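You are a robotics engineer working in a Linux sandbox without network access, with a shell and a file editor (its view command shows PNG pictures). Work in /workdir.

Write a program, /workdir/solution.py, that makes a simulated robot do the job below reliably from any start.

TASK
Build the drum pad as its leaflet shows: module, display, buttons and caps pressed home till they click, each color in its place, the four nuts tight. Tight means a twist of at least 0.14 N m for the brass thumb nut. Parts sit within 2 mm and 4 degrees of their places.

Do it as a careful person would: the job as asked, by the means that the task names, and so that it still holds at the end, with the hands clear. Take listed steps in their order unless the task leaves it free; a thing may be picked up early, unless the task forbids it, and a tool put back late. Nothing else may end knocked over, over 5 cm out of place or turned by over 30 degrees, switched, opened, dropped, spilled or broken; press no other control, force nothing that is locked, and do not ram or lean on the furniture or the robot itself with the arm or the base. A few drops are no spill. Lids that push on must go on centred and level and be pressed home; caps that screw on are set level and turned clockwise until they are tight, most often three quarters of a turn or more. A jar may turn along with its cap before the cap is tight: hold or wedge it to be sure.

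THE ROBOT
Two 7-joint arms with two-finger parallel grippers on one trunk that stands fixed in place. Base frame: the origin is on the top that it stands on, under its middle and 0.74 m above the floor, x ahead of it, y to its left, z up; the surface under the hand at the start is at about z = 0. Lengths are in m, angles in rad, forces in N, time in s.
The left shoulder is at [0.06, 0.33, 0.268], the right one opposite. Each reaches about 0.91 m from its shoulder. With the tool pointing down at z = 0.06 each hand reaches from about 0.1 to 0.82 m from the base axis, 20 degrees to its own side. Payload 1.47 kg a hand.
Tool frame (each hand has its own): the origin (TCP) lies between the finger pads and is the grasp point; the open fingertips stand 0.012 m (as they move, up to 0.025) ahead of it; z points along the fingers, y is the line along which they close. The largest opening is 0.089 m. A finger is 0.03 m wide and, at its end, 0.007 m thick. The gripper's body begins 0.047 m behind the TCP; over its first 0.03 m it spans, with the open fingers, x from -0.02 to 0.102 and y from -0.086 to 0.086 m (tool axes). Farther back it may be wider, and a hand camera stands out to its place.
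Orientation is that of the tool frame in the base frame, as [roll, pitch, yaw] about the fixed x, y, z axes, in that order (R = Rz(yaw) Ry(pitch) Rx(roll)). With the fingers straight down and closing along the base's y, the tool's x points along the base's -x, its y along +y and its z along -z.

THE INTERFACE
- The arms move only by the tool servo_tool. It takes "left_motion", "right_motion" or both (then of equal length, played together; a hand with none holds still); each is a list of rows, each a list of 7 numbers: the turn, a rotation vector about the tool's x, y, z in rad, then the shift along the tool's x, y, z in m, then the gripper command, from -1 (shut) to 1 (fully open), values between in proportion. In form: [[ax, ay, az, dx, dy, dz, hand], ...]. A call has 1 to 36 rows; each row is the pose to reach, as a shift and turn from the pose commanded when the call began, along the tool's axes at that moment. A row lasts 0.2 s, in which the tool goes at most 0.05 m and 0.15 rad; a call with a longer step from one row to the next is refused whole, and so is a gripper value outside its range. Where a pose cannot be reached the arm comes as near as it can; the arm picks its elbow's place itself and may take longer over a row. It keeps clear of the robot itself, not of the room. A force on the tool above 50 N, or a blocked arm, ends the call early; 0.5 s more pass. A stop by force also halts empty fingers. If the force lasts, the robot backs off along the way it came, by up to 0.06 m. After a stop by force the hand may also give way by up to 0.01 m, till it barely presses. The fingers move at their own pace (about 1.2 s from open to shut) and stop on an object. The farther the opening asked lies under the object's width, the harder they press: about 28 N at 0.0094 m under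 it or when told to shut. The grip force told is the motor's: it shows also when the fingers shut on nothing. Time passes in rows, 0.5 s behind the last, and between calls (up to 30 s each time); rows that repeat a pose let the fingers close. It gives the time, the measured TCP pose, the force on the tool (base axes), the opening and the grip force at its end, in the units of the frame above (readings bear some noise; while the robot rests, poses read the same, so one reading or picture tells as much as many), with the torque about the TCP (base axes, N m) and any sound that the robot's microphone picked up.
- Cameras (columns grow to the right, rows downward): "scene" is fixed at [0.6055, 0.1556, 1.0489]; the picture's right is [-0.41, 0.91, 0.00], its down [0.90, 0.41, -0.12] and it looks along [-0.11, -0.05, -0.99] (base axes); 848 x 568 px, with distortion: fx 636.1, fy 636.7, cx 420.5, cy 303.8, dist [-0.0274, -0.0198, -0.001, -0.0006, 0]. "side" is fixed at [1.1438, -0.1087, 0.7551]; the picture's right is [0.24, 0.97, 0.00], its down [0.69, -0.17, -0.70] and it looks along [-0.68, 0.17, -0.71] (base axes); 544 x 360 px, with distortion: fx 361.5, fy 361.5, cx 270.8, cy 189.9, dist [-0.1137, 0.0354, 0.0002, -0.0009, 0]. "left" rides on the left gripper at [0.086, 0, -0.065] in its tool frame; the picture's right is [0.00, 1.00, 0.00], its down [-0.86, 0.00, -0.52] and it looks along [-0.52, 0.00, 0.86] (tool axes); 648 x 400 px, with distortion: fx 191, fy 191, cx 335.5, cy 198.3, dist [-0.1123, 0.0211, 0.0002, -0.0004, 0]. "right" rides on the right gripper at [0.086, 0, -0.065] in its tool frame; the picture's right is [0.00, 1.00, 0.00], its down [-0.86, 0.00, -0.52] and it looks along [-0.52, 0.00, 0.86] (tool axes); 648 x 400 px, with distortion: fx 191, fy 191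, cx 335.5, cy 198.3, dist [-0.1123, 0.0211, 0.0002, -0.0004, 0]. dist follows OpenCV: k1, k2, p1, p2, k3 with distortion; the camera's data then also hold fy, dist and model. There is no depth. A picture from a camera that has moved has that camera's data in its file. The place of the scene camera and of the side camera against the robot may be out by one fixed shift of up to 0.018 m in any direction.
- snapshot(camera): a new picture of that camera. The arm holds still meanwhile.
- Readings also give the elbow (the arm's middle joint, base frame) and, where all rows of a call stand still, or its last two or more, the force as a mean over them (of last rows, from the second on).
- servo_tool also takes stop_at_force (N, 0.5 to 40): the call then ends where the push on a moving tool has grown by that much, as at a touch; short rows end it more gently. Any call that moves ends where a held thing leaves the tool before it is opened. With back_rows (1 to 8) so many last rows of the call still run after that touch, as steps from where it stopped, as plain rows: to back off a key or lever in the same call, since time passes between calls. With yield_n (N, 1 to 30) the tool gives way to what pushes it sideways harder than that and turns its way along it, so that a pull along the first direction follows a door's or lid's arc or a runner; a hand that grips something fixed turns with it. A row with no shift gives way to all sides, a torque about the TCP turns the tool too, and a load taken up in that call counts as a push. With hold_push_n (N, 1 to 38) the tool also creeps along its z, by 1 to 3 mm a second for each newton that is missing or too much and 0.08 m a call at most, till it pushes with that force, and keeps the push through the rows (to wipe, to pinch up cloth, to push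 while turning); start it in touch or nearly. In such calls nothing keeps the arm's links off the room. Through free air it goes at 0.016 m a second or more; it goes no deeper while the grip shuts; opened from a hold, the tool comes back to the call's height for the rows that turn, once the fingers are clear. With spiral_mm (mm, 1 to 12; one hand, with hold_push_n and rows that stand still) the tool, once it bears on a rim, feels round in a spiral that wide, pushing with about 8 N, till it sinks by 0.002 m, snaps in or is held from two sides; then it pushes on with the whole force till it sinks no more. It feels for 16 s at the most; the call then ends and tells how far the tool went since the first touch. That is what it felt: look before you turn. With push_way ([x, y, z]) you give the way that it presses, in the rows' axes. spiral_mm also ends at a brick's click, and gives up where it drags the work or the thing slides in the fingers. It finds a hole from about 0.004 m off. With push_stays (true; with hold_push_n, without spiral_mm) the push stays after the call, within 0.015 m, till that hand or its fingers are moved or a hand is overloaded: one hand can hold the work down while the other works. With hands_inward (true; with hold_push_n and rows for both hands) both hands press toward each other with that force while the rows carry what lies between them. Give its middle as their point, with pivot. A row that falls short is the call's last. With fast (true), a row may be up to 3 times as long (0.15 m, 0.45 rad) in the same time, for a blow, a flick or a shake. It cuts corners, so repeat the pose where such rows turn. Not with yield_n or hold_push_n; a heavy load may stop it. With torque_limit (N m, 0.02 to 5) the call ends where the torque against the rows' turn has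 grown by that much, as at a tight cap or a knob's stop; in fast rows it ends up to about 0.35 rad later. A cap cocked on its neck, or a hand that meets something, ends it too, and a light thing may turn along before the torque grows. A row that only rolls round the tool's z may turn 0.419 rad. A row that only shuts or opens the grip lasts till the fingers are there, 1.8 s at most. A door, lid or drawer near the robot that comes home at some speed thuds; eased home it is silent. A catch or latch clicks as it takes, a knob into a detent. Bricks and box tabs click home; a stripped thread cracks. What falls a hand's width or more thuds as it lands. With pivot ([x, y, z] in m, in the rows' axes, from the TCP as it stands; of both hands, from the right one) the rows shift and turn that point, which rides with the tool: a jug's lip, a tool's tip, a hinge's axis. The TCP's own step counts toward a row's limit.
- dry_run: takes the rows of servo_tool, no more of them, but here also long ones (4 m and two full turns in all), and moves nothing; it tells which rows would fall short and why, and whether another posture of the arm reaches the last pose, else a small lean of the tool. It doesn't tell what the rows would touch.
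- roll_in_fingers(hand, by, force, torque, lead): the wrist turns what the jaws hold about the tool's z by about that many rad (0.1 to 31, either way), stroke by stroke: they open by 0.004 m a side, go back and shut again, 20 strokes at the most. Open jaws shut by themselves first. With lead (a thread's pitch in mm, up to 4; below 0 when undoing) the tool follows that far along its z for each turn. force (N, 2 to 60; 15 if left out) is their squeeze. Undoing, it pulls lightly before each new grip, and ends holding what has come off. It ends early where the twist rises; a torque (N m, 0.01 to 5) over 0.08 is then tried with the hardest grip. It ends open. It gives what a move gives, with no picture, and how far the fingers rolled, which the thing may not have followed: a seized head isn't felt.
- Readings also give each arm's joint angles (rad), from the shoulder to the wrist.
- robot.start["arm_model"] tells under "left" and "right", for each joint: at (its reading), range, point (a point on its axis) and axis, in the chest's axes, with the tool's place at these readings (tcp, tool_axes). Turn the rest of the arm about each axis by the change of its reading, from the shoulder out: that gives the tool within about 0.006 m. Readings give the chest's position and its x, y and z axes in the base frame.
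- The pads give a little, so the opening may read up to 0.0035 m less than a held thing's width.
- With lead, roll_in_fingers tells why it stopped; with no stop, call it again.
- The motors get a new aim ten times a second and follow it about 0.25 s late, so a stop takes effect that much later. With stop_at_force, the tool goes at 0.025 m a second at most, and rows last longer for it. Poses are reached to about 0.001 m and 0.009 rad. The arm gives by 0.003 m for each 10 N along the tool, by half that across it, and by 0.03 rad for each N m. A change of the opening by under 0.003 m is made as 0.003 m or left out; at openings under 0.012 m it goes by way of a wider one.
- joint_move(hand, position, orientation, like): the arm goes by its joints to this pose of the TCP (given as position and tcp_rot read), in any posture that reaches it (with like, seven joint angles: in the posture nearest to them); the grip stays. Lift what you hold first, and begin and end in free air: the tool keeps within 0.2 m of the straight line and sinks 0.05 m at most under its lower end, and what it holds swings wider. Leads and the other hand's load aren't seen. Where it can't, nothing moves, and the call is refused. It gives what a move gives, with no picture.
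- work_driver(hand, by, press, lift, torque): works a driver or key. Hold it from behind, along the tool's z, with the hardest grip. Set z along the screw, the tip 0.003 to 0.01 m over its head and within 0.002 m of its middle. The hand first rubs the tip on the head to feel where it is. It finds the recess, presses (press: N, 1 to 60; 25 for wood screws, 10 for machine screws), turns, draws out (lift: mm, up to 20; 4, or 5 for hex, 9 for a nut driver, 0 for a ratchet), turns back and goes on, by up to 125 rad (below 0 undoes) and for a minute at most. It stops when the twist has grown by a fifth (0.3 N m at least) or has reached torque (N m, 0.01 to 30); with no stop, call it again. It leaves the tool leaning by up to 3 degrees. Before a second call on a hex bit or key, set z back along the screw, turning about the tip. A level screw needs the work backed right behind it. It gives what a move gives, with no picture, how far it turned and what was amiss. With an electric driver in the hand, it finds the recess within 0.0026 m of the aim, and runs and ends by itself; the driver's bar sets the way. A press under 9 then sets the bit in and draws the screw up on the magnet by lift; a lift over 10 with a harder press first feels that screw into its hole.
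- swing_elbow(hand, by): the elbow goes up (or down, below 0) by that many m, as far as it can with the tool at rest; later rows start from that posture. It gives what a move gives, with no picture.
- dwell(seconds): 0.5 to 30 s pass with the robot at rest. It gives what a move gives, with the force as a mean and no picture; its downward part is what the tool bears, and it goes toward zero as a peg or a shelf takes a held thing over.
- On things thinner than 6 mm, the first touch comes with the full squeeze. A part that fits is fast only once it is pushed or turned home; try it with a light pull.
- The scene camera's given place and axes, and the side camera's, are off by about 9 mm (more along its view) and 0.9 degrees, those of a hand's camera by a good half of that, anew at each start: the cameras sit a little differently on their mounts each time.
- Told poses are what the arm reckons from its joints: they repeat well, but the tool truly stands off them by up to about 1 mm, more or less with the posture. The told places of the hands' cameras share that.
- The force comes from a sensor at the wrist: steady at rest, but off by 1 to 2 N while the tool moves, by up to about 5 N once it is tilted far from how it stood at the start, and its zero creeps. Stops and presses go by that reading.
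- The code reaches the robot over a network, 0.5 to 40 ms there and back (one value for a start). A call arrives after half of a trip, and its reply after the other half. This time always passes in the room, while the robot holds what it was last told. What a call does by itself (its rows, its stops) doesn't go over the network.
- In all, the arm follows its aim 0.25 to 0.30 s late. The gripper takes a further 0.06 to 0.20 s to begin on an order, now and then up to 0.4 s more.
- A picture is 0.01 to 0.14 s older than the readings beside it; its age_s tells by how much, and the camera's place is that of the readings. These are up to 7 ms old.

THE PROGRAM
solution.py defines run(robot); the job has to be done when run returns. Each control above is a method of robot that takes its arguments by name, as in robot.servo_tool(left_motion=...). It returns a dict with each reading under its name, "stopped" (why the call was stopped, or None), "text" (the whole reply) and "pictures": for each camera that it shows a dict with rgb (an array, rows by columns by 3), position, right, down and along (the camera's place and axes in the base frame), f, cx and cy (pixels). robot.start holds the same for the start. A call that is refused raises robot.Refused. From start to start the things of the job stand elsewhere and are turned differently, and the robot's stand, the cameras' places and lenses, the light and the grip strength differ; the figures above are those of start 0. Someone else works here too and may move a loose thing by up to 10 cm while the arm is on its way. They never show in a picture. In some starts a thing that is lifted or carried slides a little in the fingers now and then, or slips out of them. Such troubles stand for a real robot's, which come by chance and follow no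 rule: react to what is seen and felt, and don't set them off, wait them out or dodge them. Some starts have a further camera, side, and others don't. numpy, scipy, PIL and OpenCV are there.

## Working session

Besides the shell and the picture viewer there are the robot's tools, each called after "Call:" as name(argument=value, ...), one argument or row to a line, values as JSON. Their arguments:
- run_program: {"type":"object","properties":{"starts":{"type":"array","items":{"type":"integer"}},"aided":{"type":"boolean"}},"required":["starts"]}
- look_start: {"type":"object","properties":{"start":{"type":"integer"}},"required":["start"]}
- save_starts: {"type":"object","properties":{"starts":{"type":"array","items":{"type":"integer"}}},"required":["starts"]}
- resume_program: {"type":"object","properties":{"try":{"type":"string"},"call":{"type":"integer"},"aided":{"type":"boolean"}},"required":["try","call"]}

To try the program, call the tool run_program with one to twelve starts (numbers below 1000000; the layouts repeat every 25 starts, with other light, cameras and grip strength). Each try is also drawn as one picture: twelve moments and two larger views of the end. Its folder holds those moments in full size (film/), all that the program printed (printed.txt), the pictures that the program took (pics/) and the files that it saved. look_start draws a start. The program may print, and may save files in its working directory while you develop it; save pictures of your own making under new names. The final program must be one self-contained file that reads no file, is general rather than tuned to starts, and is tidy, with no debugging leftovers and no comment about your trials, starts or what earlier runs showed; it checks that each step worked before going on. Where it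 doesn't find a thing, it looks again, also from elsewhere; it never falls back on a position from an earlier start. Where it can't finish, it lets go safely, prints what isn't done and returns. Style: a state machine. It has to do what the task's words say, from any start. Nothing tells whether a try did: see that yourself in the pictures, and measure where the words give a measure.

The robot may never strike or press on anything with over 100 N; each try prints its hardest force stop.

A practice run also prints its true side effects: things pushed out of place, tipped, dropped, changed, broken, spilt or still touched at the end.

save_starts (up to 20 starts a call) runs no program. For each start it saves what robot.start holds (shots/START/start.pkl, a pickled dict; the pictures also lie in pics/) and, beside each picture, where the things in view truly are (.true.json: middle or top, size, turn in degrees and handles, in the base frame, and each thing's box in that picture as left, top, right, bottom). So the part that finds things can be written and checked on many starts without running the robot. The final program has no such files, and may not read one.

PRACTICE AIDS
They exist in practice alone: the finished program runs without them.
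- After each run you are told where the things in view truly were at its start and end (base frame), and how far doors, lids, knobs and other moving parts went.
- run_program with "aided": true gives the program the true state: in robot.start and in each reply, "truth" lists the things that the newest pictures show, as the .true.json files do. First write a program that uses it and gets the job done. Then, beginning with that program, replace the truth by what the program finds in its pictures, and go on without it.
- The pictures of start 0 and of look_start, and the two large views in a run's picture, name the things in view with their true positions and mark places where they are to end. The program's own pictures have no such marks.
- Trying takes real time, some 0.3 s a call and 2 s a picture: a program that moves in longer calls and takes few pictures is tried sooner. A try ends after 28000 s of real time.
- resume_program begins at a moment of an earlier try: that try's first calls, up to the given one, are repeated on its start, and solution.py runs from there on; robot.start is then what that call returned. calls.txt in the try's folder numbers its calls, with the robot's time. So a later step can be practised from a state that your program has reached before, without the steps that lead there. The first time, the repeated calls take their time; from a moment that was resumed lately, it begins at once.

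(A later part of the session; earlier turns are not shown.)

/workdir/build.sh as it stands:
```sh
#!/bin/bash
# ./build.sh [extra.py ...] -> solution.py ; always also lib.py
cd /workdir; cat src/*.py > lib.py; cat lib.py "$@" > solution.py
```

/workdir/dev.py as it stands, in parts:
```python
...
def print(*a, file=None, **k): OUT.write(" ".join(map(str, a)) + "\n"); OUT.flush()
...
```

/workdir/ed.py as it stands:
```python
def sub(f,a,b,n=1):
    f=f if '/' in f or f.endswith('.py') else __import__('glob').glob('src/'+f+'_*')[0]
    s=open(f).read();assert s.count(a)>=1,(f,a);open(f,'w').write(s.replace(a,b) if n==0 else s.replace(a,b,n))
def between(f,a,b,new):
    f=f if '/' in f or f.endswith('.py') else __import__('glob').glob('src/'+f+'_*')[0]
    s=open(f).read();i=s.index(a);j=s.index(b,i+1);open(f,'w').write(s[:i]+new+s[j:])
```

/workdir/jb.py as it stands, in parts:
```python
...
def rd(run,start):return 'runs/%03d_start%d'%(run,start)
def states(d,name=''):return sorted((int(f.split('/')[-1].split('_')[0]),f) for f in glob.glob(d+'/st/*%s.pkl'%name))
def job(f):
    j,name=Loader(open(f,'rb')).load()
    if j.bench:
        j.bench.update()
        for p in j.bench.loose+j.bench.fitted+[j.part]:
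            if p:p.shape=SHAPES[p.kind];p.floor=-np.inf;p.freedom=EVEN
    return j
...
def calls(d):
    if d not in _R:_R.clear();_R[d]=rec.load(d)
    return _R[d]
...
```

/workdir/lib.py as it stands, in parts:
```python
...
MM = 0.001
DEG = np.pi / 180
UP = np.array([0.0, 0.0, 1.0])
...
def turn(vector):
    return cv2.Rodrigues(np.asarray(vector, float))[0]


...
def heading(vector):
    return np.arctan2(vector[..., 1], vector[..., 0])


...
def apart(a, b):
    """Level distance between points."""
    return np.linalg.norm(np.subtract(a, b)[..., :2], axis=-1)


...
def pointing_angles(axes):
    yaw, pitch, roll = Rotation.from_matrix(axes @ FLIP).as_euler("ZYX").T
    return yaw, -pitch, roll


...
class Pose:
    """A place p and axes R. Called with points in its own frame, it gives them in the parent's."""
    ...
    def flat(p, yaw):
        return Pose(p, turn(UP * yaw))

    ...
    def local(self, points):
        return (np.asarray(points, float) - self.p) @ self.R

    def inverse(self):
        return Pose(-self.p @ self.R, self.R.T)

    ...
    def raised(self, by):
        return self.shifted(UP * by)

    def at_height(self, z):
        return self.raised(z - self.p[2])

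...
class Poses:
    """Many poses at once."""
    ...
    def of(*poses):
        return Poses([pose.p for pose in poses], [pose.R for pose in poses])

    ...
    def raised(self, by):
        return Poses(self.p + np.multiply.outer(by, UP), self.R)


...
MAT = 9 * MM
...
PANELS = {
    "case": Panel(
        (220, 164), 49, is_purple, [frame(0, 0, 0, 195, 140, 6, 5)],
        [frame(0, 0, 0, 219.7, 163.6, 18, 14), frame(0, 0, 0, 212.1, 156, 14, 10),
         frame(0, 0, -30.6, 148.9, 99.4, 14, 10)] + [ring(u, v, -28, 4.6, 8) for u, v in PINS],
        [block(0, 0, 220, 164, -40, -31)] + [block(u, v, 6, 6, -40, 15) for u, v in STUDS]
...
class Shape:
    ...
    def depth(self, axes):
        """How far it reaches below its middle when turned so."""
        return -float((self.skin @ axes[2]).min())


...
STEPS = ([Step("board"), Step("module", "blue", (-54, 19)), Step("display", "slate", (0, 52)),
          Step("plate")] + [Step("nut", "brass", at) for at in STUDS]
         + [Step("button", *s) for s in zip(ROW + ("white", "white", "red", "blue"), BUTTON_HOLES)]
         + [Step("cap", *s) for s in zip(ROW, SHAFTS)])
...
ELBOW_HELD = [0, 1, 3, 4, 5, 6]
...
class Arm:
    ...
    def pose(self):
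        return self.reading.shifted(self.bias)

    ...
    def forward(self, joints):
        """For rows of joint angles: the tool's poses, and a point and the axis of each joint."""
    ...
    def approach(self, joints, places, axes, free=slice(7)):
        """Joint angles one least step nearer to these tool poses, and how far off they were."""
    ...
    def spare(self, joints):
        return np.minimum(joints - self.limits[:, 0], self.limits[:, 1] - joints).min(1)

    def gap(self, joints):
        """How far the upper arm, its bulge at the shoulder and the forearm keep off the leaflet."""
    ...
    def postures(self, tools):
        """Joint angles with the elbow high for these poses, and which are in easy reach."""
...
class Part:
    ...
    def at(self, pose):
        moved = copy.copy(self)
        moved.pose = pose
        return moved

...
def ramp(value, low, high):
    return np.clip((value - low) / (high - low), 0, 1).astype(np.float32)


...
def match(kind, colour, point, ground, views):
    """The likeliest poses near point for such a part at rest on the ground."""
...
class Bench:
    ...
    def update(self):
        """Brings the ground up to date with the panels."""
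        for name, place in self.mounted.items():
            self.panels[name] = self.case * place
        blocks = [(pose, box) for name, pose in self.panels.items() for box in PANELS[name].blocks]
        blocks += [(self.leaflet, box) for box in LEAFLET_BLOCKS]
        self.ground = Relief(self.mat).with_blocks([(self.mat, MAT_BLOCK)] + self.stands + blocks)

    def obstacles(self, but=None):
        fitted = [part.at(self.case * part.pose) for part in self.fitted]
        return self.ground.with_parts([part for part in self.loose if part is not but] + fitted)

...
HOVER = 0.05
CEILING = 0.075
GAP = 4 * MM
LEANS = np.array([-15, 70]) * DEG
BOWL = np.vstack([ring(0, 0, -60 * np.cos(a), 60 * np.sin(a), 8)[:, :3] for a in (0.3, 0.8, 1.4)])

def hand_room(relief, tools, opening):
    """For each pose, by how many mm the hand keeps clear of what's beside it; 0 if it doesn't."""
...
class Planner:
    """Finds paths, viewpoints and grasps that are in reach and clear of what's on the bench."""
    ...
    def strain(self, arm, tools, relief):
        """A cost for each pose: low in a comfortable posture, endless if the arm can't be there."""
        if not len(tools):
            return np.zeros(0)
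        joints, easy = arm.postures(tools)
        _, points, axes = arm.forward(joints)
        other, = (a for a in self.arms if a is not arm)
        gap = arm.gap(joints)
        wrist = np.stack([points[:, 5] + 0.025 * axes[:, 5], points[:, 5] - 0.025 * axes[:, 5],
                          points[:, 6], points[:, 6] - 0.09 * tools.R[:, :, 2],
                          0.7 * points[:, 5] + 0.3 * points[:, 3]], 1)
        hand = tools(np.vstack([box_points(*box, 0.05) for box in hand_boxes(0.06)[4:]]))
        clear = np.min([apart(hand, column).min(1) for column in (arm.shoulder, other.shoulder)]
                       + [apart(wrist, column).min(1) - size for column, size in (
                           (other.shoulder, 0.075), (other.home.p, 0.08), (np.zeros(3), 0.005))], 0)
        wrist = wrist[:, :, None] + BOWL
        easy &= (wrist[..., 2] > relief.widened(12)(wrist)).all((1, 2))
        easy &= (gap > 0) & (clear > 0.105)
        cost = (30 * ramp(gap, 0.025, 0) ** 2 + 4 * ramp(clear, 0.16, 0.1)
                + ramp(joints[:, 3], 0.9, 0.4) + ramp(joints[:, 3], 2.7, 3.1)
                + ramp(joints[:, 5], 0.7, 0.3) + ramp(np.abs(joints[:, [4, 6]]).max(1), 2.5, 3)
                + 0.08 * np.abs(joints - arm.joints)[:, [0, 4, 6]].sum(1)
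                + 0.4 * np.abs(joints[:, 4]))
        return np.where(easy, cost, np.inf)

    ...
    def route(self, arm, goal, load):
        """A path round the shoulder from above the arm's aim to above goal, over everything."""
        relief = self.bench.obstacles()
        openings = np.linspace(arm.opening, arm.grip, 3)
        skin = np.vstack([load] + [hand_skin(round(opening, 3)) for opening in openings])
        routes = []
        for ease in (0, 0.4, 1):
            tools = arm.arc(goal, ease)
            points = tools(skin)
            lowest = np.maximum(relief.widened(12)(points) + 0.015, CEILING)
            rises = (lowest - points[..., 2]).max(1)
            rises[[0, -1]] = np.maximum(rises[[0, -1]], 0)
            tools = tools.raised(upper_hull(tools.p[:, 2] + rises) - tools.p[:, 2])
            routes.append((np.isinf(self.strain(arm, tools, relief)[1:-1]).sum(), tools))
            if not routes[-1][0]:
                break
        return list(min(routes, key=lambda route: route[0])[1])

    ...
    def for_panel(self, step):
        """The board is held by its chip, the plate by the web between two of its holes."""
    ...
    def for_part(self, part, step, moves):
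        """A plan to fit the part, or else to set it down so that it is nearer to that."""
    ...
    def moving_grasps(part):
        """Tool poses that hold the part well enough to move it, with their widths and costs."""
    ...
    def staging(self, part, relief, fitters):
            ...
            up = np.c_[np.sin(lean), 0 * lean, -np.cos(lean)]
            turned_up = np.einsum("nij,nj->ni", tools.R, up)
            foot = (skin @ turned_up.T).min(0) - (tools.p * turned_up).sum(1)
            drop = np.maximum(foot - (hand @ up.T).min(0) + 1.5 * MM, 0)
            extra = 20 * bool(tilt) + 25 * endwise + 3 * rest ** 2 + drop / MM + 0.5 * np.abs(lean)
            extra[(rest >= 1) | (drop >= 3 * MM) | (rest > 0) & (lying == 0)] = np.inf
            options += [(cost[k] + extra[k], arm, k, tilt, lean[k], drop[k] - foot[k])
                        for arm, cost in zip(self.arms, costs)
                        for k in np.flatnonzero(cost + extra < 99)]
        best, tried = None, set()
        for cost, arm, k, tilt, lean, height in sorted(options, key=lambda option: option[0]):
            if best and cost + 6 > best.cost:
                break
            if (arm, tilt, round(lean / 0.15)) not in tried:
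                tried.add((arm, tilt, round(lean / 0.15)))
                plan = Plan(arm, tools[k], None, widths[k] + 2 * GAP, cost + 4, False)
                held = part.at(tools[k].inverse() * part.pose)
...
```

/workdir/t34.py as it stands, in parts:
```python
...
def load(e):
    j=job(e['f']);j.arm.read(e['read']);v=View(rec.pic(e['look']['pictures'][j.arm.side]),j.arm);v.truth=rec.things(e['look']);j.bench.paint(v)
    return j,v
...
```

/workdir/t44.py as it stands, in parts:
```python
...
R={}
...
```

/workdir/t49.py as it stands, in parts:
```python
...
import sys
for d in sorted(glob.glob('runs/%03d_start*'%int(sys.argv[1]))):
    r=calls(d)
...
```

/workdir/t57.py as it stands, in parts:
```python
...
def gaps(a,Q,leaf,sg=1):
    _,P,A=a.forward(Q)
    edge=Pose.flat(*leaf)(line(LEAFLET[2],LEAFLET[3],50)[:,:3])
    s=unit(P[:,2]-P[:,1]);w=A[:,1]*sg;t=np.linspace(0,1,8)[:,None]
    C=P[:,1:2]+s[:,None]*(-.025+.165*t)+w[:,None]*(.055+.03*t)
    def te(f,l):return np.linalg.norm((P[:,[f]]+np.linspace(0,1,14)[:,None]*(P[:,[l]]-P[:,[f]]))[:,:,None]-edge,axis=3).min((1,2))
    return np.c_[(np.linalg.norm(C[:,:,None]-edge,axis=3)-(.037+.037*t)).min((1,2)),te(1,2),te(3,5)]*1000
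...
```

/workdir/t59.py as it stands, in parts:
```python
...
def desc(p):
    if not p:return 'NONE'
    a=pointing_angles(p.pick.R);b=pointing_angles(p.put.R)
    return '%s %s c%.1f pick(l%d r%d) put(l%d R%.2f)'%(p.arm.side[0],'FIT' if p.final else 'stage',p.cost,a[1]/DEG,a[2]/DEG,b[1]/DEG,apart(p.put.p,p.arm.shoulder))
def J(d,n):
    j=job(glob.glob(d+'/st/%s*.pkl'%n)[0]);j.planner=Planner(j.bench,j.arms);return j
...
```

```bash
cd /workdir && cat > t68.py <<'E'
from t59 import *
d=rd(21,77);j=J(d,'1013_take');P=j.planner;part=j.part
print('uv',j.bench.mat.local(part.pose.p)*1000,part.pose.p,[apart(part.pose.p,a.shoulder) for a in j.arms],[a.shoulder for a in j.arms])
print(desc(P.for_part(part,j.step,0)))
relief=j.bench.obstacles(part)
tools,widths,cost=P.moving_grasps(part)
room=hand_room(relief,tools,widths[0]+2*GAP)
yaw,lean,roll=pointing_angles(tools.R)
for arm in j.arms:
    for by in (0,0.025,HOVER):
        T=tools.raised(by);q,easy=arm.postures(T);s=P.strain(arm,T,relief)
        print(arm.side,by,'easy',easy.sum(),'finite',np.isfinite(s).sum(),'with room',(np.isfinite(s)&(room>0)).sum())
        seen=set()
        for k in np.flatnonzero(easy&(room>0)):
            key=(round(yaw[k]/DEG),round(lean[k]/DEG))
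            if key in seen:continue
            seen.add(key);print('   yaw,lean',key,'q',q[k].round(2),'gap %.1f'%(arm.gap(q[[k]])[0]/MM),'s %.1f'%s[k])
print(arm.limits.T)
E
OMP_NUM_THREADS=1 python3 t68.py | cut -c1-150 | head -60
```

```text
uv [-375.1  -146.19   17.81] [ 0.79 -0.25  0.02] [np.float64(0.7334422102440826), np.float64(0.9321453159907012)] [array([ 0.06, -0.33,  0.27]), array
r stage c40.2 pick(l54 r0) put(l54 R0.51)
right 0 easy 1340 finite 3 with room 3
   yaw,lean (42, 12) q [ 0.07  1.01  0.    1.1   0.17  0.87 -0.76] gap -13.8 s inf
   yaw,lean (42, 25) q [ 0.05  0.9   0.    1.36  0.5   0.59 -1.06] gap -5.9 s inf
   yaw,lean (42, 40) q [ 0.05  0.87  0.    1.48  1.12  0.47 -1.63] gap -3.1 s inf
   yaw,lean (42, 55) q [-0.01  0.87  0.    1.54  1.68  0.59 -2.19] gap -3.8 s inf
   yaw,lean (57, 12) q [ 0.05  1.06  0.    0.99  0.2   0.97 -1.05] gap -18.1 s inf
   yaw,lean (57, 25) q [ 0.02  0.97  0.    1.21  0.52  0.78 -1.32] gap -11.0 s inf
   yaw,lean (57, 40) q [-0.02  0.94  0.    1.33  0.98  0.72 -1.73] gap -8.6 s inf
   yaw,lean (57, 55) q [-0.09  0.96  0.    1.38  1.37  0.83 -2.1 ] gap -9.9 s inf
   yaw,lean (72, 12) q [ 0.04  1.15  0.    0.82  0.22  1.11 -1.31] gap -25.7 s inf
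   yaw,lean (72, 25) q [-0.01  1.08  0.    0.99  0.5   0.99 -1.53] gap -19.9 s inf
   yaw,lean (72, 40) q [-0.07  1.07  0.    1.07  0.84  1.   -1.8 ] gap -19.2 s inf
   yaw,lean (72, 55) q [-0.14  1.13  0.    1.07  1.13  1.1  -2.04] gap -23.1 s inf
   yaw,lean (87, 25) q [-0.04  1.35  0.    0.48  0.45  1.33 -1.67] gap -44.3 s inf
   yaw,lean (117, -15) q [ 0.18  1.18  0.    0.77 -0.28  1.13 -1.75] gap -27.6 s inf
   yaw,lean (117, -8) q [ 0.14  1.29  0.    0.54 -0.14  1.27 -1.86] gap -38.1 s inf
   yaw,lean (132, -15) q [ 0.17  1.08  0.    0.97 -0.27  0.97 -2.  ] gap -19.0 s inf
   yaw,lean (132, -8) q [ 0.14  1.19  0.    0.73 -0.13  1.14 -2.12] gap -28.8 s inf
   yaw,lean (147, -15) q [ 0.15  1.02  0.    1.09 -0.23  0.85 -2.28] gap -14.2 s inf
   yaw,lean (147, -8) q [ 0.13  1.14  0.    0.83 -0.1   1.07 -2.39] gap -24.6 s inf
   yaw,lean (147, 0) q [ 0.12  1.33  0.    0.46  0.    1.35 -2.45] gap -41.8 s inf
   yaw,lean (162, -15) q [ 0.13  0.98  0.    1.17 -0.16  0.76 -2.59] gap -11.3 s inf
   yaw,lean (162, -8) q [ 0.12  1.11  0.    0.89 -0.07  1.01 -2.67] gap -22.2 s inf
   yaw,lean (162, 0) q [ 0.12  1.27  0.    0.56  0.    1.31 -2.71] gap -36.9 s inf
   yaw,lean (177, -15) q [ 0.12  0.96  0.    1.21 -0.07  0.71 -2.93] gap -10.0 s inf
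   yaw,lean (177, -8) q [ 0.12  1.    0.    1.1  -0.03  0.9  -2.95] gap -13.1 s inf
   yaw,lean (-153, -15) q [0.09 0.97 0.   1.18 0.14 0.75 2.66] gap -11.3 s inf
   yaw,lean (-153, -8) q [0.1  1.11 0.   0.9  0.06 1.01 2.74] gap -21.8 s inf
   yaw,lean (-153, 0) q [0.1  1.36 0.   0.4  0.   1.38 2.78] gap -45.0 s inf
   yaw,lean (-138, -15) q [0.07 1.01 0.   1.11 0.22 0.83 2.35] gap -13.9 s inf
   yaw,lean (-138, -8) q [0.09 1.13 0.   0.85 0.1  1.05 2.45] gap -23.9 s inf
   yaw,lean (-138, 0) q [0.1  1.3  0.   0.5  0.   1.33 2.51] gap -39.6 s inf
   yaw,lean (-123, -15) q [0.05 1.06 0.   1.   0.26 0.94 2.06] gap -18.0 s inf
   yaw,lean (-123, -8) q [0.08 1.17 0.   0.76 0.12 1.12 2.18] gap -27.4 s inf
   yaw,lean (-108, -15) q [0.04 1.15 0.   0.83 0.28 1.09 1.81] gap -25.4 s inf
   yaw,lean (-108, -8) q [0.07 1.25 0.   0.61 0.14 1.23 1.92] gap -34.7 s inf
   yaw,lean (-93, -15) q [0.01 1.37 0.   0.41 0.27 1.35 1.57] gap -46.0 s inf
   yaw,lean (-63, 12) q [ 0.18  1.18  0.    0.77 -0.22  1.15  1.37] gap -27.7 s inf
   yaw,lean (-63, 25) q [ 0.24  1.12  0.    0.92 -0.49  1.05  1.57] gap -21.7 s inf
   yaw,lean (-63, 40) q [ 0.3   1.12  0.    0.98 -0.81  1.07  1.82] gap -21.5 s inf
   yaw,lean (-63, 55) q [ 0.37  1.18  0.    0.97 -1.08  1.18  2.02] gap -27.9 s inf
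   yaw,lean (-48, 12) q [ 0.17  1.08  0.    0.96 -0.21  1.    1.11] gap -19.0 s inf
   yaw,lean (-48, 25) q [ 0.21  0.99  0.    1.17 -0.52  0.82  1.38] gap -11.6 s inf
   yaw,lean (-48, 40) q [ 0.25  0.96  0.    1.28 -0.94  0.78  1.75] gap -8.8 s inf
   yaw,lean (-48, 55) q [ 0.32  0.99  0.    1.33 -1.31  0.89  2.09] gap -9.9 s inf
   yaw,lean (-33, 12) q [ 0.15  1.02  0.    1.08 -0.18  0.89  0.83] gap -14.1 s inf
   yaw,lean (-33, 25) q [ 0.17  0.92  0.    1.33 -0.51  0.63  1.13] gap -6.0 s inf
   yaw,lean (-33, 40) q [ 0.19  0.88  0.    1.45 -1.08  0.53  1.66] gap -2.7 s inf
   yaw,lean (-33, 55) q [ 0.24  0.88  0.    1.51 -1.61  0.64  2.17] gap -2.5 s inf
   yaw,lean (-18, 12) q [ 0.14  0.98  0.    1.16 -0.12  0.82  0.53] gap -11.1 s inf
   yaw,lean (-18, 25) q [ 0.14  0.87  0.    1.44 -0.42  0.47  0.8 ] gap -2.9 s inf
   yaw,lean (-18, 55) q [ 0.16  0.84  0.    1.57 -1.98  0.42  2.3 ] gap 0.0 s 31.5
   yaw,lean (-3, 12) q [ 0.12  0.96  0.    1.2  -0.05  0.78  0.2 ] gap -9.7 s inf
   yaw,lean (-3, 25) q [ 0.11  0.85  0.    1.5  -0.2   0.36  0.34] gap -1.6 s inf
   yaw,lean (12, 12) q [ 0.1   0.96  0.    1.2   0.03  0.77 -0.13] gap -9.8 s inf
   yaw,lean (12, 25) q [ 0.1   0.85  0.    1.51  0.13  0.35 -0.21] gap -1.7 s inf
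   yaw,lean (27, 12) q [ 0.08  0.97  0.    1.17  0.11  0.81 -0.45] gap -11.1 s inf
   yaw,lean (27, 25) q [ 0.08  0.87  0.    1.46  0.38  0.44 -0.7 ] gap -2.9 s inf
```

```bash
cd /workdir && ./lg 21 77 1002 1020 | cut -c1-130; cat > t69.py <<'E'
from t59 import *
d=rd(21,77);j=J(d,'1013_take');P=j.planner;part=j.part;arm=j.arms[0]
relief=j.bench.obstacles(part)
tools,widths,cost=P.moving_grasps(part)
room=hand_room(relief,tools,widths[0]+2*GAP)
yaw,lean,roll=pointing_angles(tools.R)
q,easy=arm.postures(tools);g=arm.gap(q);seen=set()
for k in np.argsort(-g):
    key=(round(yaw[k]/DEG),round(lean[k]/DEG))
    if not(easy[k] and room[k]) or key in seen:continue
    seen.add(key)
    if len(seen)>10:break
    s=''
    for sw in (-0.1,-0.2,-0.3,-0.35,-0.45):
        x=q[[k]].copy()
        for t in np.linspace(0,sw,6):
            x[:,2]=t
            for _ in range(2):x,e=arm.approach(x,tools.p[k],tools.R[k],ELBOW_HELD)
        s+=' %.1f(%.2f,%d)'%(arm.gap(x)[0]/MM,arm.spare(x)[0],e[0]<MM)
    print(key,'c%.1f'%cost[k],'g0 %.1f'%(g[k]/MM),s)
E
OMP_NUM_THREADS=1 python3 t69.py
```

```text
 #1002 1464.1 r n2 [ 435.9 -175.2 120.9] w26.1 F [-0.5, 0.4, -0.7] Tz 0.0 q3 -0.017 
STATE #1002 1464.1 inspect the yellow cap at (-38, 52) wall 3281
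 #1003 1469.0 r n8 [ 618. -163.5 105.4] w56.0 F [-0.2, 0.2, -0.5] Tz -0.02 q3 -0.513 
 #1004 1470.3 r joint n0 [ 617.9 -164.2 104.8] w56.0 F [-0.2, 0.7, -1.2] Tz -0.07 q3 -0.14 
 #1005 1471.2 r joint n0 [ 618.3 -164.6 105.4] w56.0 F [0.0, 0.6, -0.8] Tz -0.05 q3 -0.026 
 #1006 1472.5 r n4 [ 662.7 -195.5 61.4] w56.0 F [-0.2, 0.7, -0.5] Tz -0.06 q3 -0.36 
 #1007 look right
 #1008 1473.8 r n3 [ 720.3 -218.2 99.9] w56.0 F [-0.6, 1.2, -1.0] Tz -0.09 q3 -0.38 
 #1009 1475.4 r n1 [ 775.5 -244.6 99.6] w56.0 F [-0.3, 0.7, -0.7] Tz -0.07 q3 -0.421 
 #1010 1477.1 r joint n0 [ 775.8 -245.8 97.9] w56.0 F [0.0, 0.6, -0.8] Tz -0.07 q3 -0.291 
 #1011 1477.9 r n1 [ 775.9 -245.6 98. ] w56.0 F [0.0, 0.8, -0.7] Tz -0.09 q3 -0.291 
 #1012 1478.9 r n2 [ 775.5 -245.5 86.2] w56.0 F [0.0, 0.5, -0.8] Tz -0.05 q3 -0.297 
 #1013 look right
 part sc 0.86 lead 0.27 tilt 0 r stage c35.5 pick(l54 r0) put(l54 R0.51) 
STATE #1013 1478.9 take_part the yellow cap at (-38, 52) wall 3301
 #1014 1483.1 r n2 [ 776.2 -245.7 85.8] w26.1 F [0.0, 0.8, -0.8] Tz -0.09 q3 -0.319 
 #1015 1484.3 r joint n0 [ 775.7 -246.4 86. ] w26.1 F [-0.2, 0.7, -0.6] Tz -0.09 q3 0.014 
 #1016 1487.0 r n10 [ 776.1 -246.2 36.9] w26.1 F [-0.2, 0.4, -0.7] Tz -0.04 q3 0.016 {saf: 6} 
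 #1017 1488.2 r n1 [ 776.2 -246.1 37. ] w18.8 F [-0.2, 0.6, -0.4] Tz -0.04 q3 0.016 
STATE #1017 1488.2 set_down the yellow cap at (-38, 52) wall 3314
 #1018 1489.3 r n3 [ 776.1 -246.5 102.9] w18.8 F [-0.2, 0.7, -0.9] Tz -0.09 q3 0.019 
 #1019 1490.3 r joint n0 [ 776.2 -246.3 102.8] w18.8 F [-0.2, 0.9, -0.5] Tz -0.1 q3 -0.098 
 #1020 1491.0 r n1 [ 750.1 -265.6 102.8] w18.8 F [-0.2, 0.8, -0.8] Tz -0.08 q3 -0.105 
(-18, 55) c3.4 g0 0.2  0.7(0.75,1) 1.1(0.71,1) 1.0(0.68,0) 1.1(0.66,0) 0.6(0.63,0)
(27, 55) c3.4 g0 -0.8  0.4(0.77,1) 0.7(0.82,1) 1.1(0.86,0) 1.0(0.88,0) 1.0(0.90,0)
(-3, 25) c2.0 g0 -1.6  -0.8(1.20,1) -0.5(1.19,1) -0.5(1.18,1) -0.5(1.16,0) -1.4(1.13,0)
(12, 25) c2.0 g0 -1.7  -0.9(1.20,1) -0.9(1.19,1) -1.0(1.17,1) -1.2(1.16,0) -1.8(1.14,0)
(-33, 55) c3.4 g0 -2.2  -1.2(0.91,1) -0.7(0.91,1) -0.0(0.92,1) -0.1(0.93,0) -0.7(0.95,0)
(-33, 40) c2.4 g0 -2.7  -1.9(1.18,1) -1.2(1.18,1) -0.6(1.16,1) -0.3(1.15,0) -0.9(1.13,0)
(27, 25) c2.0 g0 -2.9  -2.6(1.19,1) -2.7(1.18,1) -2.8(1.16,1) -3.2(1.15,0) -3.8(1.12,0)
(-18, 25) c2.0 g0 -2.9  -2.1(1.18,1) -1.6(1.18,1) -1.5(1.16,1) -1.4(1.15,0) -2.4(1.12,0)
(42, 40) c2.4 g0 -3.1  -2.8(1.19,1) -2.9(1.18,1) -3.3(1.17,1) -3.5(1.16,0) -4.3(1.13,0)
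(42, 55) c3.4 g0 -3.5  -2.9(0.89,1) -2.9(0.90,1) -3.1(0.92,1) -3.4(0.92,0) -4.0(0.94,0)
```

```bash
cd /workdir && cat > t70.py <<'E'
from jb import *
import re
def parts(arm,joints):
    _,points,axes=arm.forward(joints);share=np.linspace(0,1,12)[:,None]
    link=lambda f,l,s:points[:,[f]]+s*(points[:,[l]]-points[:,[f]])
    inward=-np.sign(arm.shoulder[1])*axes[:,[1]]
    links=[(link(1,2,share),0.045),(link(1,2,0.565*share-0.065)+inward*(0.053+0.036*share),0.044+0.031*share),(link(3,5,share),0.065+0.04*ramp(np.abs(joints[:,4,None,None]),0.2,1))]
    G=[np.linalg.norm(m[:,:,None]-arm.leaflet_top,axis=3)-r for m,r in links]
    return np.array([g.min((1,2)) for g in G]).T,np.array([g.min(2).argmin(1) for g in G]).T,np.array([g.min(1).argmin(1) for g in G]).T
rows=[]
for d in sorted(glob.glob('runs/01[89]_start*')+glob.glob('runs/021_start*')):
    j=job(states(d)[2][1]);Planner(j.bench,j.arms);arm=j.arms[0];Q=[];C=[];K=[]
    for l in open(d+'/out.txt'):
        m=re.match(r'\s+#(\d+) \S+ r ',l)
        if m:K.append(int(m[1]));C.append('arm le' in l or 'leant' in l)
    r=calls(d);Q=np.array([r[k][2]['right_joint angles'] for k in K])
    g,s,e=parts(arm,Q);C=np.array(C)
    for i in np.flatnonzero(C|(g.min(1)<0.008)):rows.append((d[5:8],d[-2:],K[i],C[i],*(g[i]/MM),*s[i],*e[i],Q[i,1],Q[i,2]))
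pickle.dump(rows,open('gaps.pkl','wb'))
E
OMP_NUM_THREADS=1 python3 t70.py; python3 - <<'E'
import pickle,itertools,numpy as np
R=pickle.load(open('/workdir/gaps.pkl','rb'))
last=None;grp=[]
for r in R:
    if last and r[:2]==last[:2] and r[2]-last[2]<8 and r[3]==last[3]:grp[-1].append(r)
    else:grp.append([r])
    last=r
for g in grp:
    r=min(g,key=lambda r:min(r[4:7]))
    if min(r[4:7])<5:print(r[0],r[1],r[2],'HIT ' if r[3] else 'free',len(g),'gaps %.0f %.0f %.0f'%r[4:7],'at',int(r[7]),int(r[8]),'edge',int(r[11]),'q2 %.2f q3 %.2f'%r[-2:])
E
```

```text
018 50 988 free 3 gaps 68 4 83 at 4 7 edge 16 q2 0.87 q3 0.85
018 50 1422 HIT  2 gaps 23 -7 92 at 5 10 edge 8 q2 1.07 q3 0.64
018 50 1426 free 3 gaps 20 -4 71 at 5 11 edge 5 q2 1.09 q3 0.27
018 51 665 free 3 gaps 69 4 120 at 3 8 edge 39 q2 0.89 q3 0.35
018 52 384 free 2 gaps 37 2 114 at 4 8 edge 5 q2 0.89 q3 0.63
018 52 431 free 5 gaps 34 3 120 at 4 8 edge 4 q2 0.91 q3 0.39
018 52 864 free 5 gaps 32 4 88 at 4 8 edge 4 q2 0.93 q3 0.31
018 52 897 free 1 gaps 35 -3 96 at 4 8 edge 6 q2 0.93 q3 0.71
018 52 1026 free 2 gaps 44 1 70 at 4 7 edge 7 q2 0.87 q3 -0.16
018 53 698 free 4 gaps 75 2 126 at 3 8 edge 39 q2 0.92 q3 0.43
018 54 410 free 4 gaps 58 1 96 at 4 7 edge 35 q2 0.90 q3 0.48
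018 54 739 free 4 gaps 19 3 50 at 5 11 edge 23 q2 1.10 q3 0.29
018 54 817 free 4 gaps 19 -5 64 at 5 11 edge 26 q2 1.09 q3 0.67
018 54 868 free 4 gaps 55 5 91 at 4 7 edge 33 q2 0.86 q3 0.34
018 54 905 HIT  1 gaps 77 -7 98 at 3 7 edge 39 q2 1.10 q3 1.26
018 55 804 free 4 gaps 31 -2 49 at 5 11 edge 36 q2 1.13 q3 0.31
018 55 915 HIT  4 gaps 73 -6 103 at 4 9 edge 39 q2 1.04 q3 0.77
018 55 920 free 3 gaps 51 -2 77 at 4 10 edge 38 q2 1.06 q3 0.33
018 56 414 HIT  2 gaps 45 -4 93 at 4 9 edge 38 q2 1.01 q3 0.81
018 56 619 HIT  2 gaps 52 -4 101 at 3 8 edge 39 q2 0.98 q3 0.73
018 56 672 free 1 gaps 59 5 134 at 3 8 edge 39 q2 0.88 q3 0.69
018 56 674 HIT  2 gaps 49 -4 98 at 4 8 edge 39 q2 1.00 q3 0.59
018 56 808 free 4 gaps 80 4 176 at 2 6 edge 39 q2 0.88 q3 0.40
018 57 691 free 3 gaps 48 -0 68 at 5 11 edge 37 q2 1.07 q3 0.36
018 58 411 HIT  4 gaps 71 1 143 at 1 5 edge 39 q2 0.73 q3 0.57
018 59 175 HIT  1 gaps 19 -1 33 at 6 11 edge 29 q2 -1.20 q3 2.34
018 59 227 free 21 gaps 63 0 36 at 7 11 edge 17 q2 -1.06 q3 1.83
018 59 825 HIT  2 gaps 50 1 47 at 6 11 edge 17 q2 1.06 q3 0.69
018 59 828 free 1 gaps 38 -3 33 at 6 11 edge 15 q2 1.10 q3 0.40
018 59 829 HIT  3 gaps 36 -5 32 at 6 11 edge 15 q2 1.11 q3 0.39
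018 59 877 HIT  2 gaps 43 -3 41 at 6 11 edge 17 q2 1.09 q3 0.63
018 59 880 free 3 gaps 33 -5 29 at 6 11 edge 13 q2 1.12 q3 0.29
018 59 964 HIT  2 gaps 52 -1 51 at 6 11 edge 19 q2 1.06 q3 0.13
019 60 62 free 2 gaps 72 4 183 at 2 6 edge 39 q2 0.80 q3 0.41
019 60 980 free 4 gaps 47 0 101 at 4 8 edge 39 q2 0.96 q3 0.79
019 61 734 free 4 gaps 26 3 127 at 4 9 edge 20 q2 0.95 q3 0.81
019 61 736 HIT  2 gaps 20 -2 84 at 4 9 edge 19 q2 1.01 q3 0.70
019 61 775 free 2 gaps 49 -2 125 at 3 6 edge 26 q2 0.84 q3 0.87
019 61 795 HIT  1 gaps 60 0 79 at 3 6 edge 27 q2 0.78 q3 0.90
019 61 815 free 4 gaps 55 1 77 at 3 6 edge 26 q2 0.78 q3 0.67
019 61 834 HIT  1 gaps 63 0 84 at 3 6 edge 28 q2 0.78 q3 1.00
019 61 836 free 1 gaps 56 5 83 at 3 6 edge 25 q2 0.74 q3 0.59
019 62 210 free 5 gaps 67 1 83 at 2 5 edge 4 q2 0.76 q3 0.52
019 62 225 free 1 gaps 67 1 98 at 2 5 edge 4 q2 0.77 q3 0.81
019 62 871 free 1 gaps 63 5 120 at 3 5 edge 3 q2 0.71 q3 0.92
019 62 906 free 4 gaps 33 -2 108 at 4 7 edge 0 q2 0.92 q3 0.64
019 62 981 free 9 gaps 69 -8 30 at 3 7 edge 9 q2 1.00 q3 0.98
019 63 491 free 7 gaps 19 -3 108 at 4 10 edge 31 q2 1.04 q3 0.34
019 63 492 HIT  1 gaps 19 -3 108 at 4 10 edge 31 q2 1.04 q3 0.34
019 63 761 free 1 gaps 27 0 115 at 4 9 edge 33 q2 0.98 q3 0.69
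019 63 763 HIT  2 gaps 24 -3 96 at 4 9 edge 33 q2 1.01 q3 0.61
019 63 766 free 3 gaps 21 4 72 at 4 11 edge 29 q2 1.03 q3 0.19
019 64 442 free 9 gaps 52 0 146 at 2 6 edge 37 q2 0.79 q3 0.50
019 64 917 free 3 gaps 53 92 4 at 3 11 edge 27 q2 0.91 q3 -0.29
019 64 1046 free 3 gaps 64 4 194 at 2 5 edge 38 q2 0.62 q3 0.33
019 64 1071 free 1 gaps 67 1 192 at 1 5 edge 39 q2 0.66 q3 0.68
019 65 165 free 16 gaps 58 4 158 at 2 5 edge 39 q2 0.63 q3 0.92
019 65 351 free 3 gaps 41 -0 137 at 3 7 edge 37 q2 0.85 q3 0.68
019 65 359 HIT  1 gaps 61 -2 134 at 1 4 edge 39 q2 0.66 q3 0.70
019 65 362 free 4 gaps 53 4 125 at 2 6 edge 38 q2 0.69 q3 0.32
019 65 383 free 6 gaps 63 -7 177 at 1 4 edge 39 q2 0.80 q3 1.06
019 65 463 free 5 gaps 56 -6 136 at 2 5 edge 39 q2 0.77 q3 0.57
019 65 847 free 4 gaps 61 -0 184 at 1 5 edge 39 q2 0.62 q3 0.79
019 66 740 free 4 gaps 74 2 125 at 3 8 edge 39 q2 0.94 q3 0.59
019 66 747 HIT  3 gaps 46 89 -2 at 4 9 edge 39 q2 1.05 q3 -0.90
019 66 752 free 3 gaps 32 48 -5 at 5 10 edge 39 q2 1.02 q3 -0.42
019 67 535 free 5 gaps 50 1 158 at 2 6 edge 38 q2 0.73 q3 0.43
019 67 540 HIT  1 gaps 59 1 193 at 1 4 edge 39 q2 0.58 q3 0.57
019 67 542 free 1 gaps 59 0 189 at 1 5 edge 39 q2 0.61 q3 0.53
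019 67 580 free 2 gaps 43 -8 133 at 2 6 edge 38 q2 0.89 q3 1.05
019 67 585 HIT  2 gaps 43 -8 132 at 2 6 edge 38 q2 0.89 q3 1.05
019 67 590 free 2 gaps 43 -8 133 at 2 6 edge 38 q2 0.89 q3 1.04
019 67 616 HIT  15 gaps 42 -10 131 at 3 6 edge 38 q2 0.91 q3 1.06
019 67 629 free 1 gaps 61 4 213 at 1 4 edge 39 q2 0.46 q3 0.42
019 67 738 free 1 gaps 29 -1 150 at 3 7 edge 36 q2 0.92 q3 0.94
019 67 740 HIT  2 gaps 19 -9 98 at 3 8 edge 35 q2 1.03 q3 0.89
019 67 1216 HIT  1 gaps 64 -3 192 at 0 3 edge 39 q2 0.62 q3 0.62
019 67 1235 free 15 gaps 59 -11 179 at 1 4 edge 39 q2 0.88 q3 0.31
019 67 1258 free 4 gaps 58 -1 199 at 1 5 edge 39 q2 0.65 q3 0.31
019 68 682 free 2 gaps 29 3 114 at 4 10 edge 33 q2 1.02 q3 0.19
019 68 1138 free 3 gaps 24 3 66 at 4 11 edge 32 q2 1.05 q3 0.30
021 77 1016 free 3 gaps 48 -1 65 at 3 7 edge 8 q2 0.84 q3 0.02
021 92 1003 free 10 gaps 65 -1 177 at 0 3 edge 39 q2 0.50 q3 0.72
```

```bash
cd /workdir && PYTHONPATH=. python3 - <<'E'
from ed import *
sub('g','easy &= (gap > 0) & (clear > 0.105)','easy &= (gap > -6 * MM) & (clear > 0.105)')
sub('g','''        cost = (30 * ramp(gap, 0.025, 0) ** 2 + 4 * ramp(clear, 0.16, 0.1)
''','''        cost = (GRAZING * ramp(gap, 0.025, 0) ** 2 + 45 * ramp(gap, 0, -6 * MM)
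                + 4 * ramp(clear, 0.16, 0.1)
''')
sub('g','GAP = 4 * MM\n','GAP = 4 * MM\nGRAZING = 30\n')
sub('g','''            routes.append((np.isinf(self.strain(arm, tools, relief)[1:-1]).sum(), tools))''','''            routes.append(((self.strain(arm, tools, relief)[1:-1] > GRAZING).sum(), tools))''')
sub('g','np.flatnonzero(cost + extra < 99)]','np.flatnonzero(np.isfinite(cost + extra))]')
E
./build.sh; cat > t71.py <<'E'
from t59 import *
import time
def simulate(B,arms,tag):
    P=Planner(B,arms);tot=0
    for a in arms:a.joints=a.postures(Poses.of(a.home))[0][0];a.aim=a.home;a.missed=[]
    def gaps(p):return 'gap(%.0f %.0f)'%tuple(p.arm.gap(p.arm.postures(Poses.of(p.pick,p.put))[0])/MM) if p else ''
    for st in STEPS:
        t0=time.time()
        if st.kind in PANELS:
            p=P.for_panel(st)
            if not p or p.cost>14:print(tag,st,desc(p),gaps(p))
            B.mounted[st.kind]=st.place;B.update();continue
        c=[q for q in B.loose if (q.kind,q.colour)==(st.kind,st.colour)]
        if not c:print(tag,'missing',st);continue
        part=min(c,key=lambda p:p.pose.tilt-p.score);txt='%s %s tilt %d R(%.2f %.2f): '%(tag,st,part.pose.tilt/DEG,*[apart(part.pose.p,a.shoulder) for a in arms]);bad=False
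        for k in range(5):
            p=P.for_part(part,st,k)
            if not p or p.cost>(12 if p.final else 17 if part.pose.tilt<140*DEG else 37) or k>2:bad=True;txt+='%d:'%k+desc(p)+gaps(p)+' | '
            if not p or p.final:break
            tot+=1
            pose=p.put*p.pick.inverse()*part.pose
            if pose.tilt<45*DEG:pose=Pose.flat(pose.p,pose.yaw)
            else:pose=Pose(pose.p,turn(UP*heading(pose.axis))@turn([0,(84 if part.kind=='button' else 90)*DEG,0]))
            part.pose=pose.at_height(MAT+part.shape.depth(pose.R))
        B.loose.remove(part);B.fitted.append(part.at(st.place))
        if bad or time.time()-t0>12:print(txt,'%.1fs'%(time.time()-t0),flush=True)
for s in range(int(sys.argv[1]),int(sys.argv[2])):
    d=rd(18 if s<60 else 19 if s<70 else 21,s);j=job(states(d,'take_panel')[0][1])
    simulate(j.bench,j.arms,'L%d'%(s%25))
E
(OMP_NUM_THREADS=1 python3 t71.py 50 62 > o1.txt 2>&1 &  OMP_NUM_THREADS=1 python3 t71.py 62 75 > o2.txt 2>&1; wait); cat o1.txt o2.txt | cut -c1-220
```

```text
L0 the yellow button at (-24, -8) tilt 115 R(0.73 0.28): 0:l stage c25.9 pick(l-14 r0) put(l16 R0.31)gap(319 327) |  1.9s
L1 the red button at (24, -50) tilt 105 R(0.70 0.72): 0:l stage c26.8 pick(l11 r0) put(l33 R0.60)gap(49 59) |  2.5s
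L2 the yellow cap at (-38, 52) tilt 0 R(0.73 0.93): 0:r stage c38.0 pick(l54 r0) put(l55 R0.51)gap(1 27) |  2.5s
L2 the green cap at (38, 52) tilt 89 R(0.64 0.60): 0:l stage c25.4 pick(l0 r0) put(l0 R0.60)gap(318 316) |  2.0s
L4 missing the blue button at (72, -50)
L4 the red cap at (-72, 52) tilt 90 R(0.64 0.84): 0:r stage c26.0 pick(l0 r0) put(l0 R0.59)gap(30 54) |  2.0s
L5 the blue button at (72, -50) tilt 110 R(0.70 0.72): 0:l stage c26.8 pick(l11 r0) put(l38 R0.61)gap(32 27) |  2.4s
L6 the yellow cap at (-38, 52) tilt 90 R(0.64 1.00): 0:r stage c17.2 pick(l54 r0) put(l-15 R0.56)gap(16 25) |  1.1s
L7 the white button at (-24, -50) tilt 84 R(0.59 0.55): 0:r stage c27.7 pick(l-7 r0) put(l-8 R0.65)gap(82 47) |  2.0s
L8 the yellow cap at (-38, 52) tilt 90 R(0.63 0.96): 0:r stage c38.0 pick(l11 r0) put(l11 R0.58)gap(10 24) |  2.1s
L9 the red cap at (-72, 52) tilt 89 R(0.68 0.60): 0:l stage c26.6 pick(l0 r0) put(l0 R0.59)gap(229 228) |  1.9s
L11 the red cap at (-72, 52) tilt 90 R(0.64 0.83): 0:r stage c26.8 pick(l11 r0) put(l11 R0.59)gap(36 44) |  1.8s
L12 the plate r FIT c14.0 pick(l-16 r0) put(l-15 R0.44) gap(8 51)
L12 the red cap at (-72, 52) tilt 90 R(0.73 0.84): 0:l stage c35.9 pick(l39 r0) put(l0 R0.69)gap(320 331) | 1:l stage c26.0 pick(l0 r0) put(l0 R0.66)gap(336 342) | 3:l FIT c0.6 pick(l0 r0) put(l0 R0.63)gap(371 205) |  3.
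L15 the green cap at (38, 52) tilt 90 R(0.71 0.72): 0:l stage c25.9 pick(l11 r0) put(l11 R0.74)gap(38 38) |  2.2s
L16 the blue button at (72, -50) tilt 84 R(0.70 0.58): 0:l stage c28.0 pick(l-14 r0) put(l-15 R0.59)gap(69 46) |  2.0s
L16 the blue cap at (72, 52) tilt 89 R(0.64 0.81): 0:r stage c28.4 pick(l11 r0) put(l12 R0.59)gap(19 25) |  2.0s
L17 the red cap at (-72, 52) tilt 83 R(0.63 0.88): 0:r stage c24.1 pick(l0 r0) put(l69 R0.57)gap(8 24) |  0.9s
L17 the yellow cap at (-38, 52) tilt 90 R(0.65 1.01): 0:r stage c28.4 pick(l54 r0) put(l-15 R0.55)gap(7 25) |  1.2s
L21 missing the brass nut at (-100, 72)
L21 the red button at (24, -50) tilt 84 R(0.62 0.53): 0:r stage c30.1 pick(l-7 r6) put(l0 R0.65)gap(38 40) |  1.9s
L22 the brass nut at (-100, 72) tilt 89 R(0.63 0.84): 0:r stage c28.9 pick(l0 r-15) put(l70 R0.69)gap(8 36) |  0.5s
L24 the white button at (-24, -50) tilt 84 R(0.90 0.63): 0:l stage c25.5 pick(l0 r0) put(l0 R0.57)gap(28 38) |  2.2s
L24 the red cap at (-72, 52) tilt 90 R(0.64 0.88): 0:r stage c25.3 pick(l0 r0) put(l0 R0.58)gap(56 69) |  1.9s
```

```bash
cd /workdir && cat > endsheet.py <<'E'
# endsheet.py RUN : the last unmarked moment of each try, cropped round the case
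import sys,glob,cv2,numpy as np
ims=[]
for d in sorted(glob.glob('runs/%03d_start*'%int(sys.argv[1])),key=lambda d:int(d.split('start')[1])):
    im=cv2.imread(sorted(glob.glob(d+'/film/*.png'))[-1]);f=im.astype(float);b,g,r=f[...,0],f[...,1],f[...,2]
    m=((b>1.3*g+10)&(r>1.1*g+5)&(b>r)).astype(np.float32);m[:,:1]=0
    k=np.unravel_index(cv2.GaussianBlur(m,(0,0),14).argmax(),m.shape)
    im=cv2.copyMakeBorder(im,90,90,90,90,0)[k[0]-10:k[0]+150,k[1]+10:k[1]+170]
    im=cv2.resize(im,(320,320),interpolation=cv2.INTER_CUBIC);cv2.putText(im,d.split('start')[1],(4,20),0,0.7,(0,0,0),2);ims.append(im)
ims+=[0*ims[0]]*(-len(ims)%5)
cv2.imwrite('v/a.png',np.vstack([np.hstack(ims[i:i+5]) for i in range(0,len(ims),5)]))
E
python3 endsheet.py 26
```

```text
Traceback (most recent call last):
  File "/workdir/endsheet.py", line 9, in <module>
    im=cv2.resize(im,(320,320),interpolation=cv2.INTER_CUBIC);cv2.putText(im,d.split('start')[1],(4,20),0,0.7,(0,0,0),2);ims.append(im)
cv2.error: OpenCV(4.12.0) /io/opencv/modules/imgproc/src/resize.cpp:4208: error: (-215:Assertion failed) !ssize.empty() in function 'resize'
```

View /workdir/v/a.png

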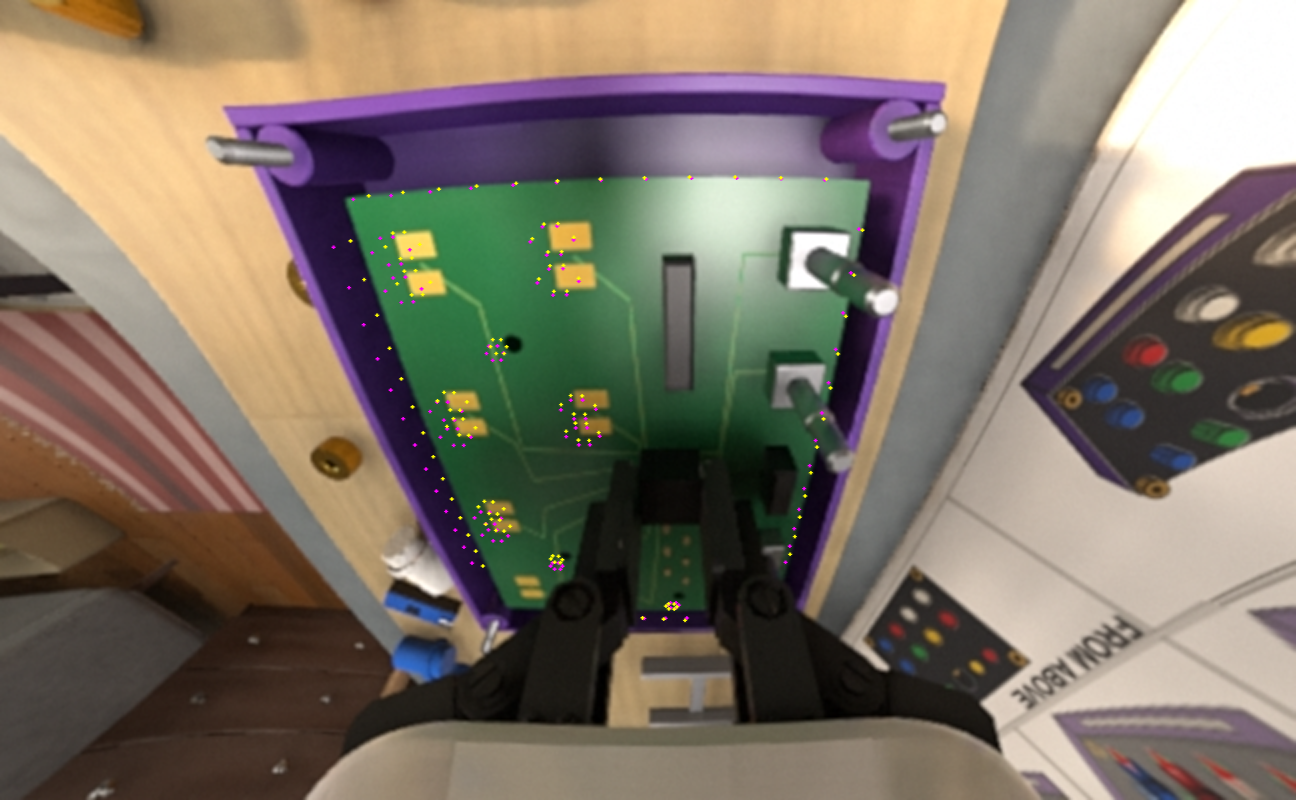

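```bash
cd /workdir && PYTHONPATH=. python3 - <<'E'
from ed import *
sub('endsheet.py','m[:,:1]=0','m[:90]=0;m[:,:120]=0;m[:,-120:]=0')
sub('endsheet.py','[k[0]-10:k[0]+150,k[1]+10:k[1]+170]','[k[0]+10:k[0]+150,k[1]+20:k[1]+160]')
E
python3 endsheet.py 26
```

```text
(no output)
```

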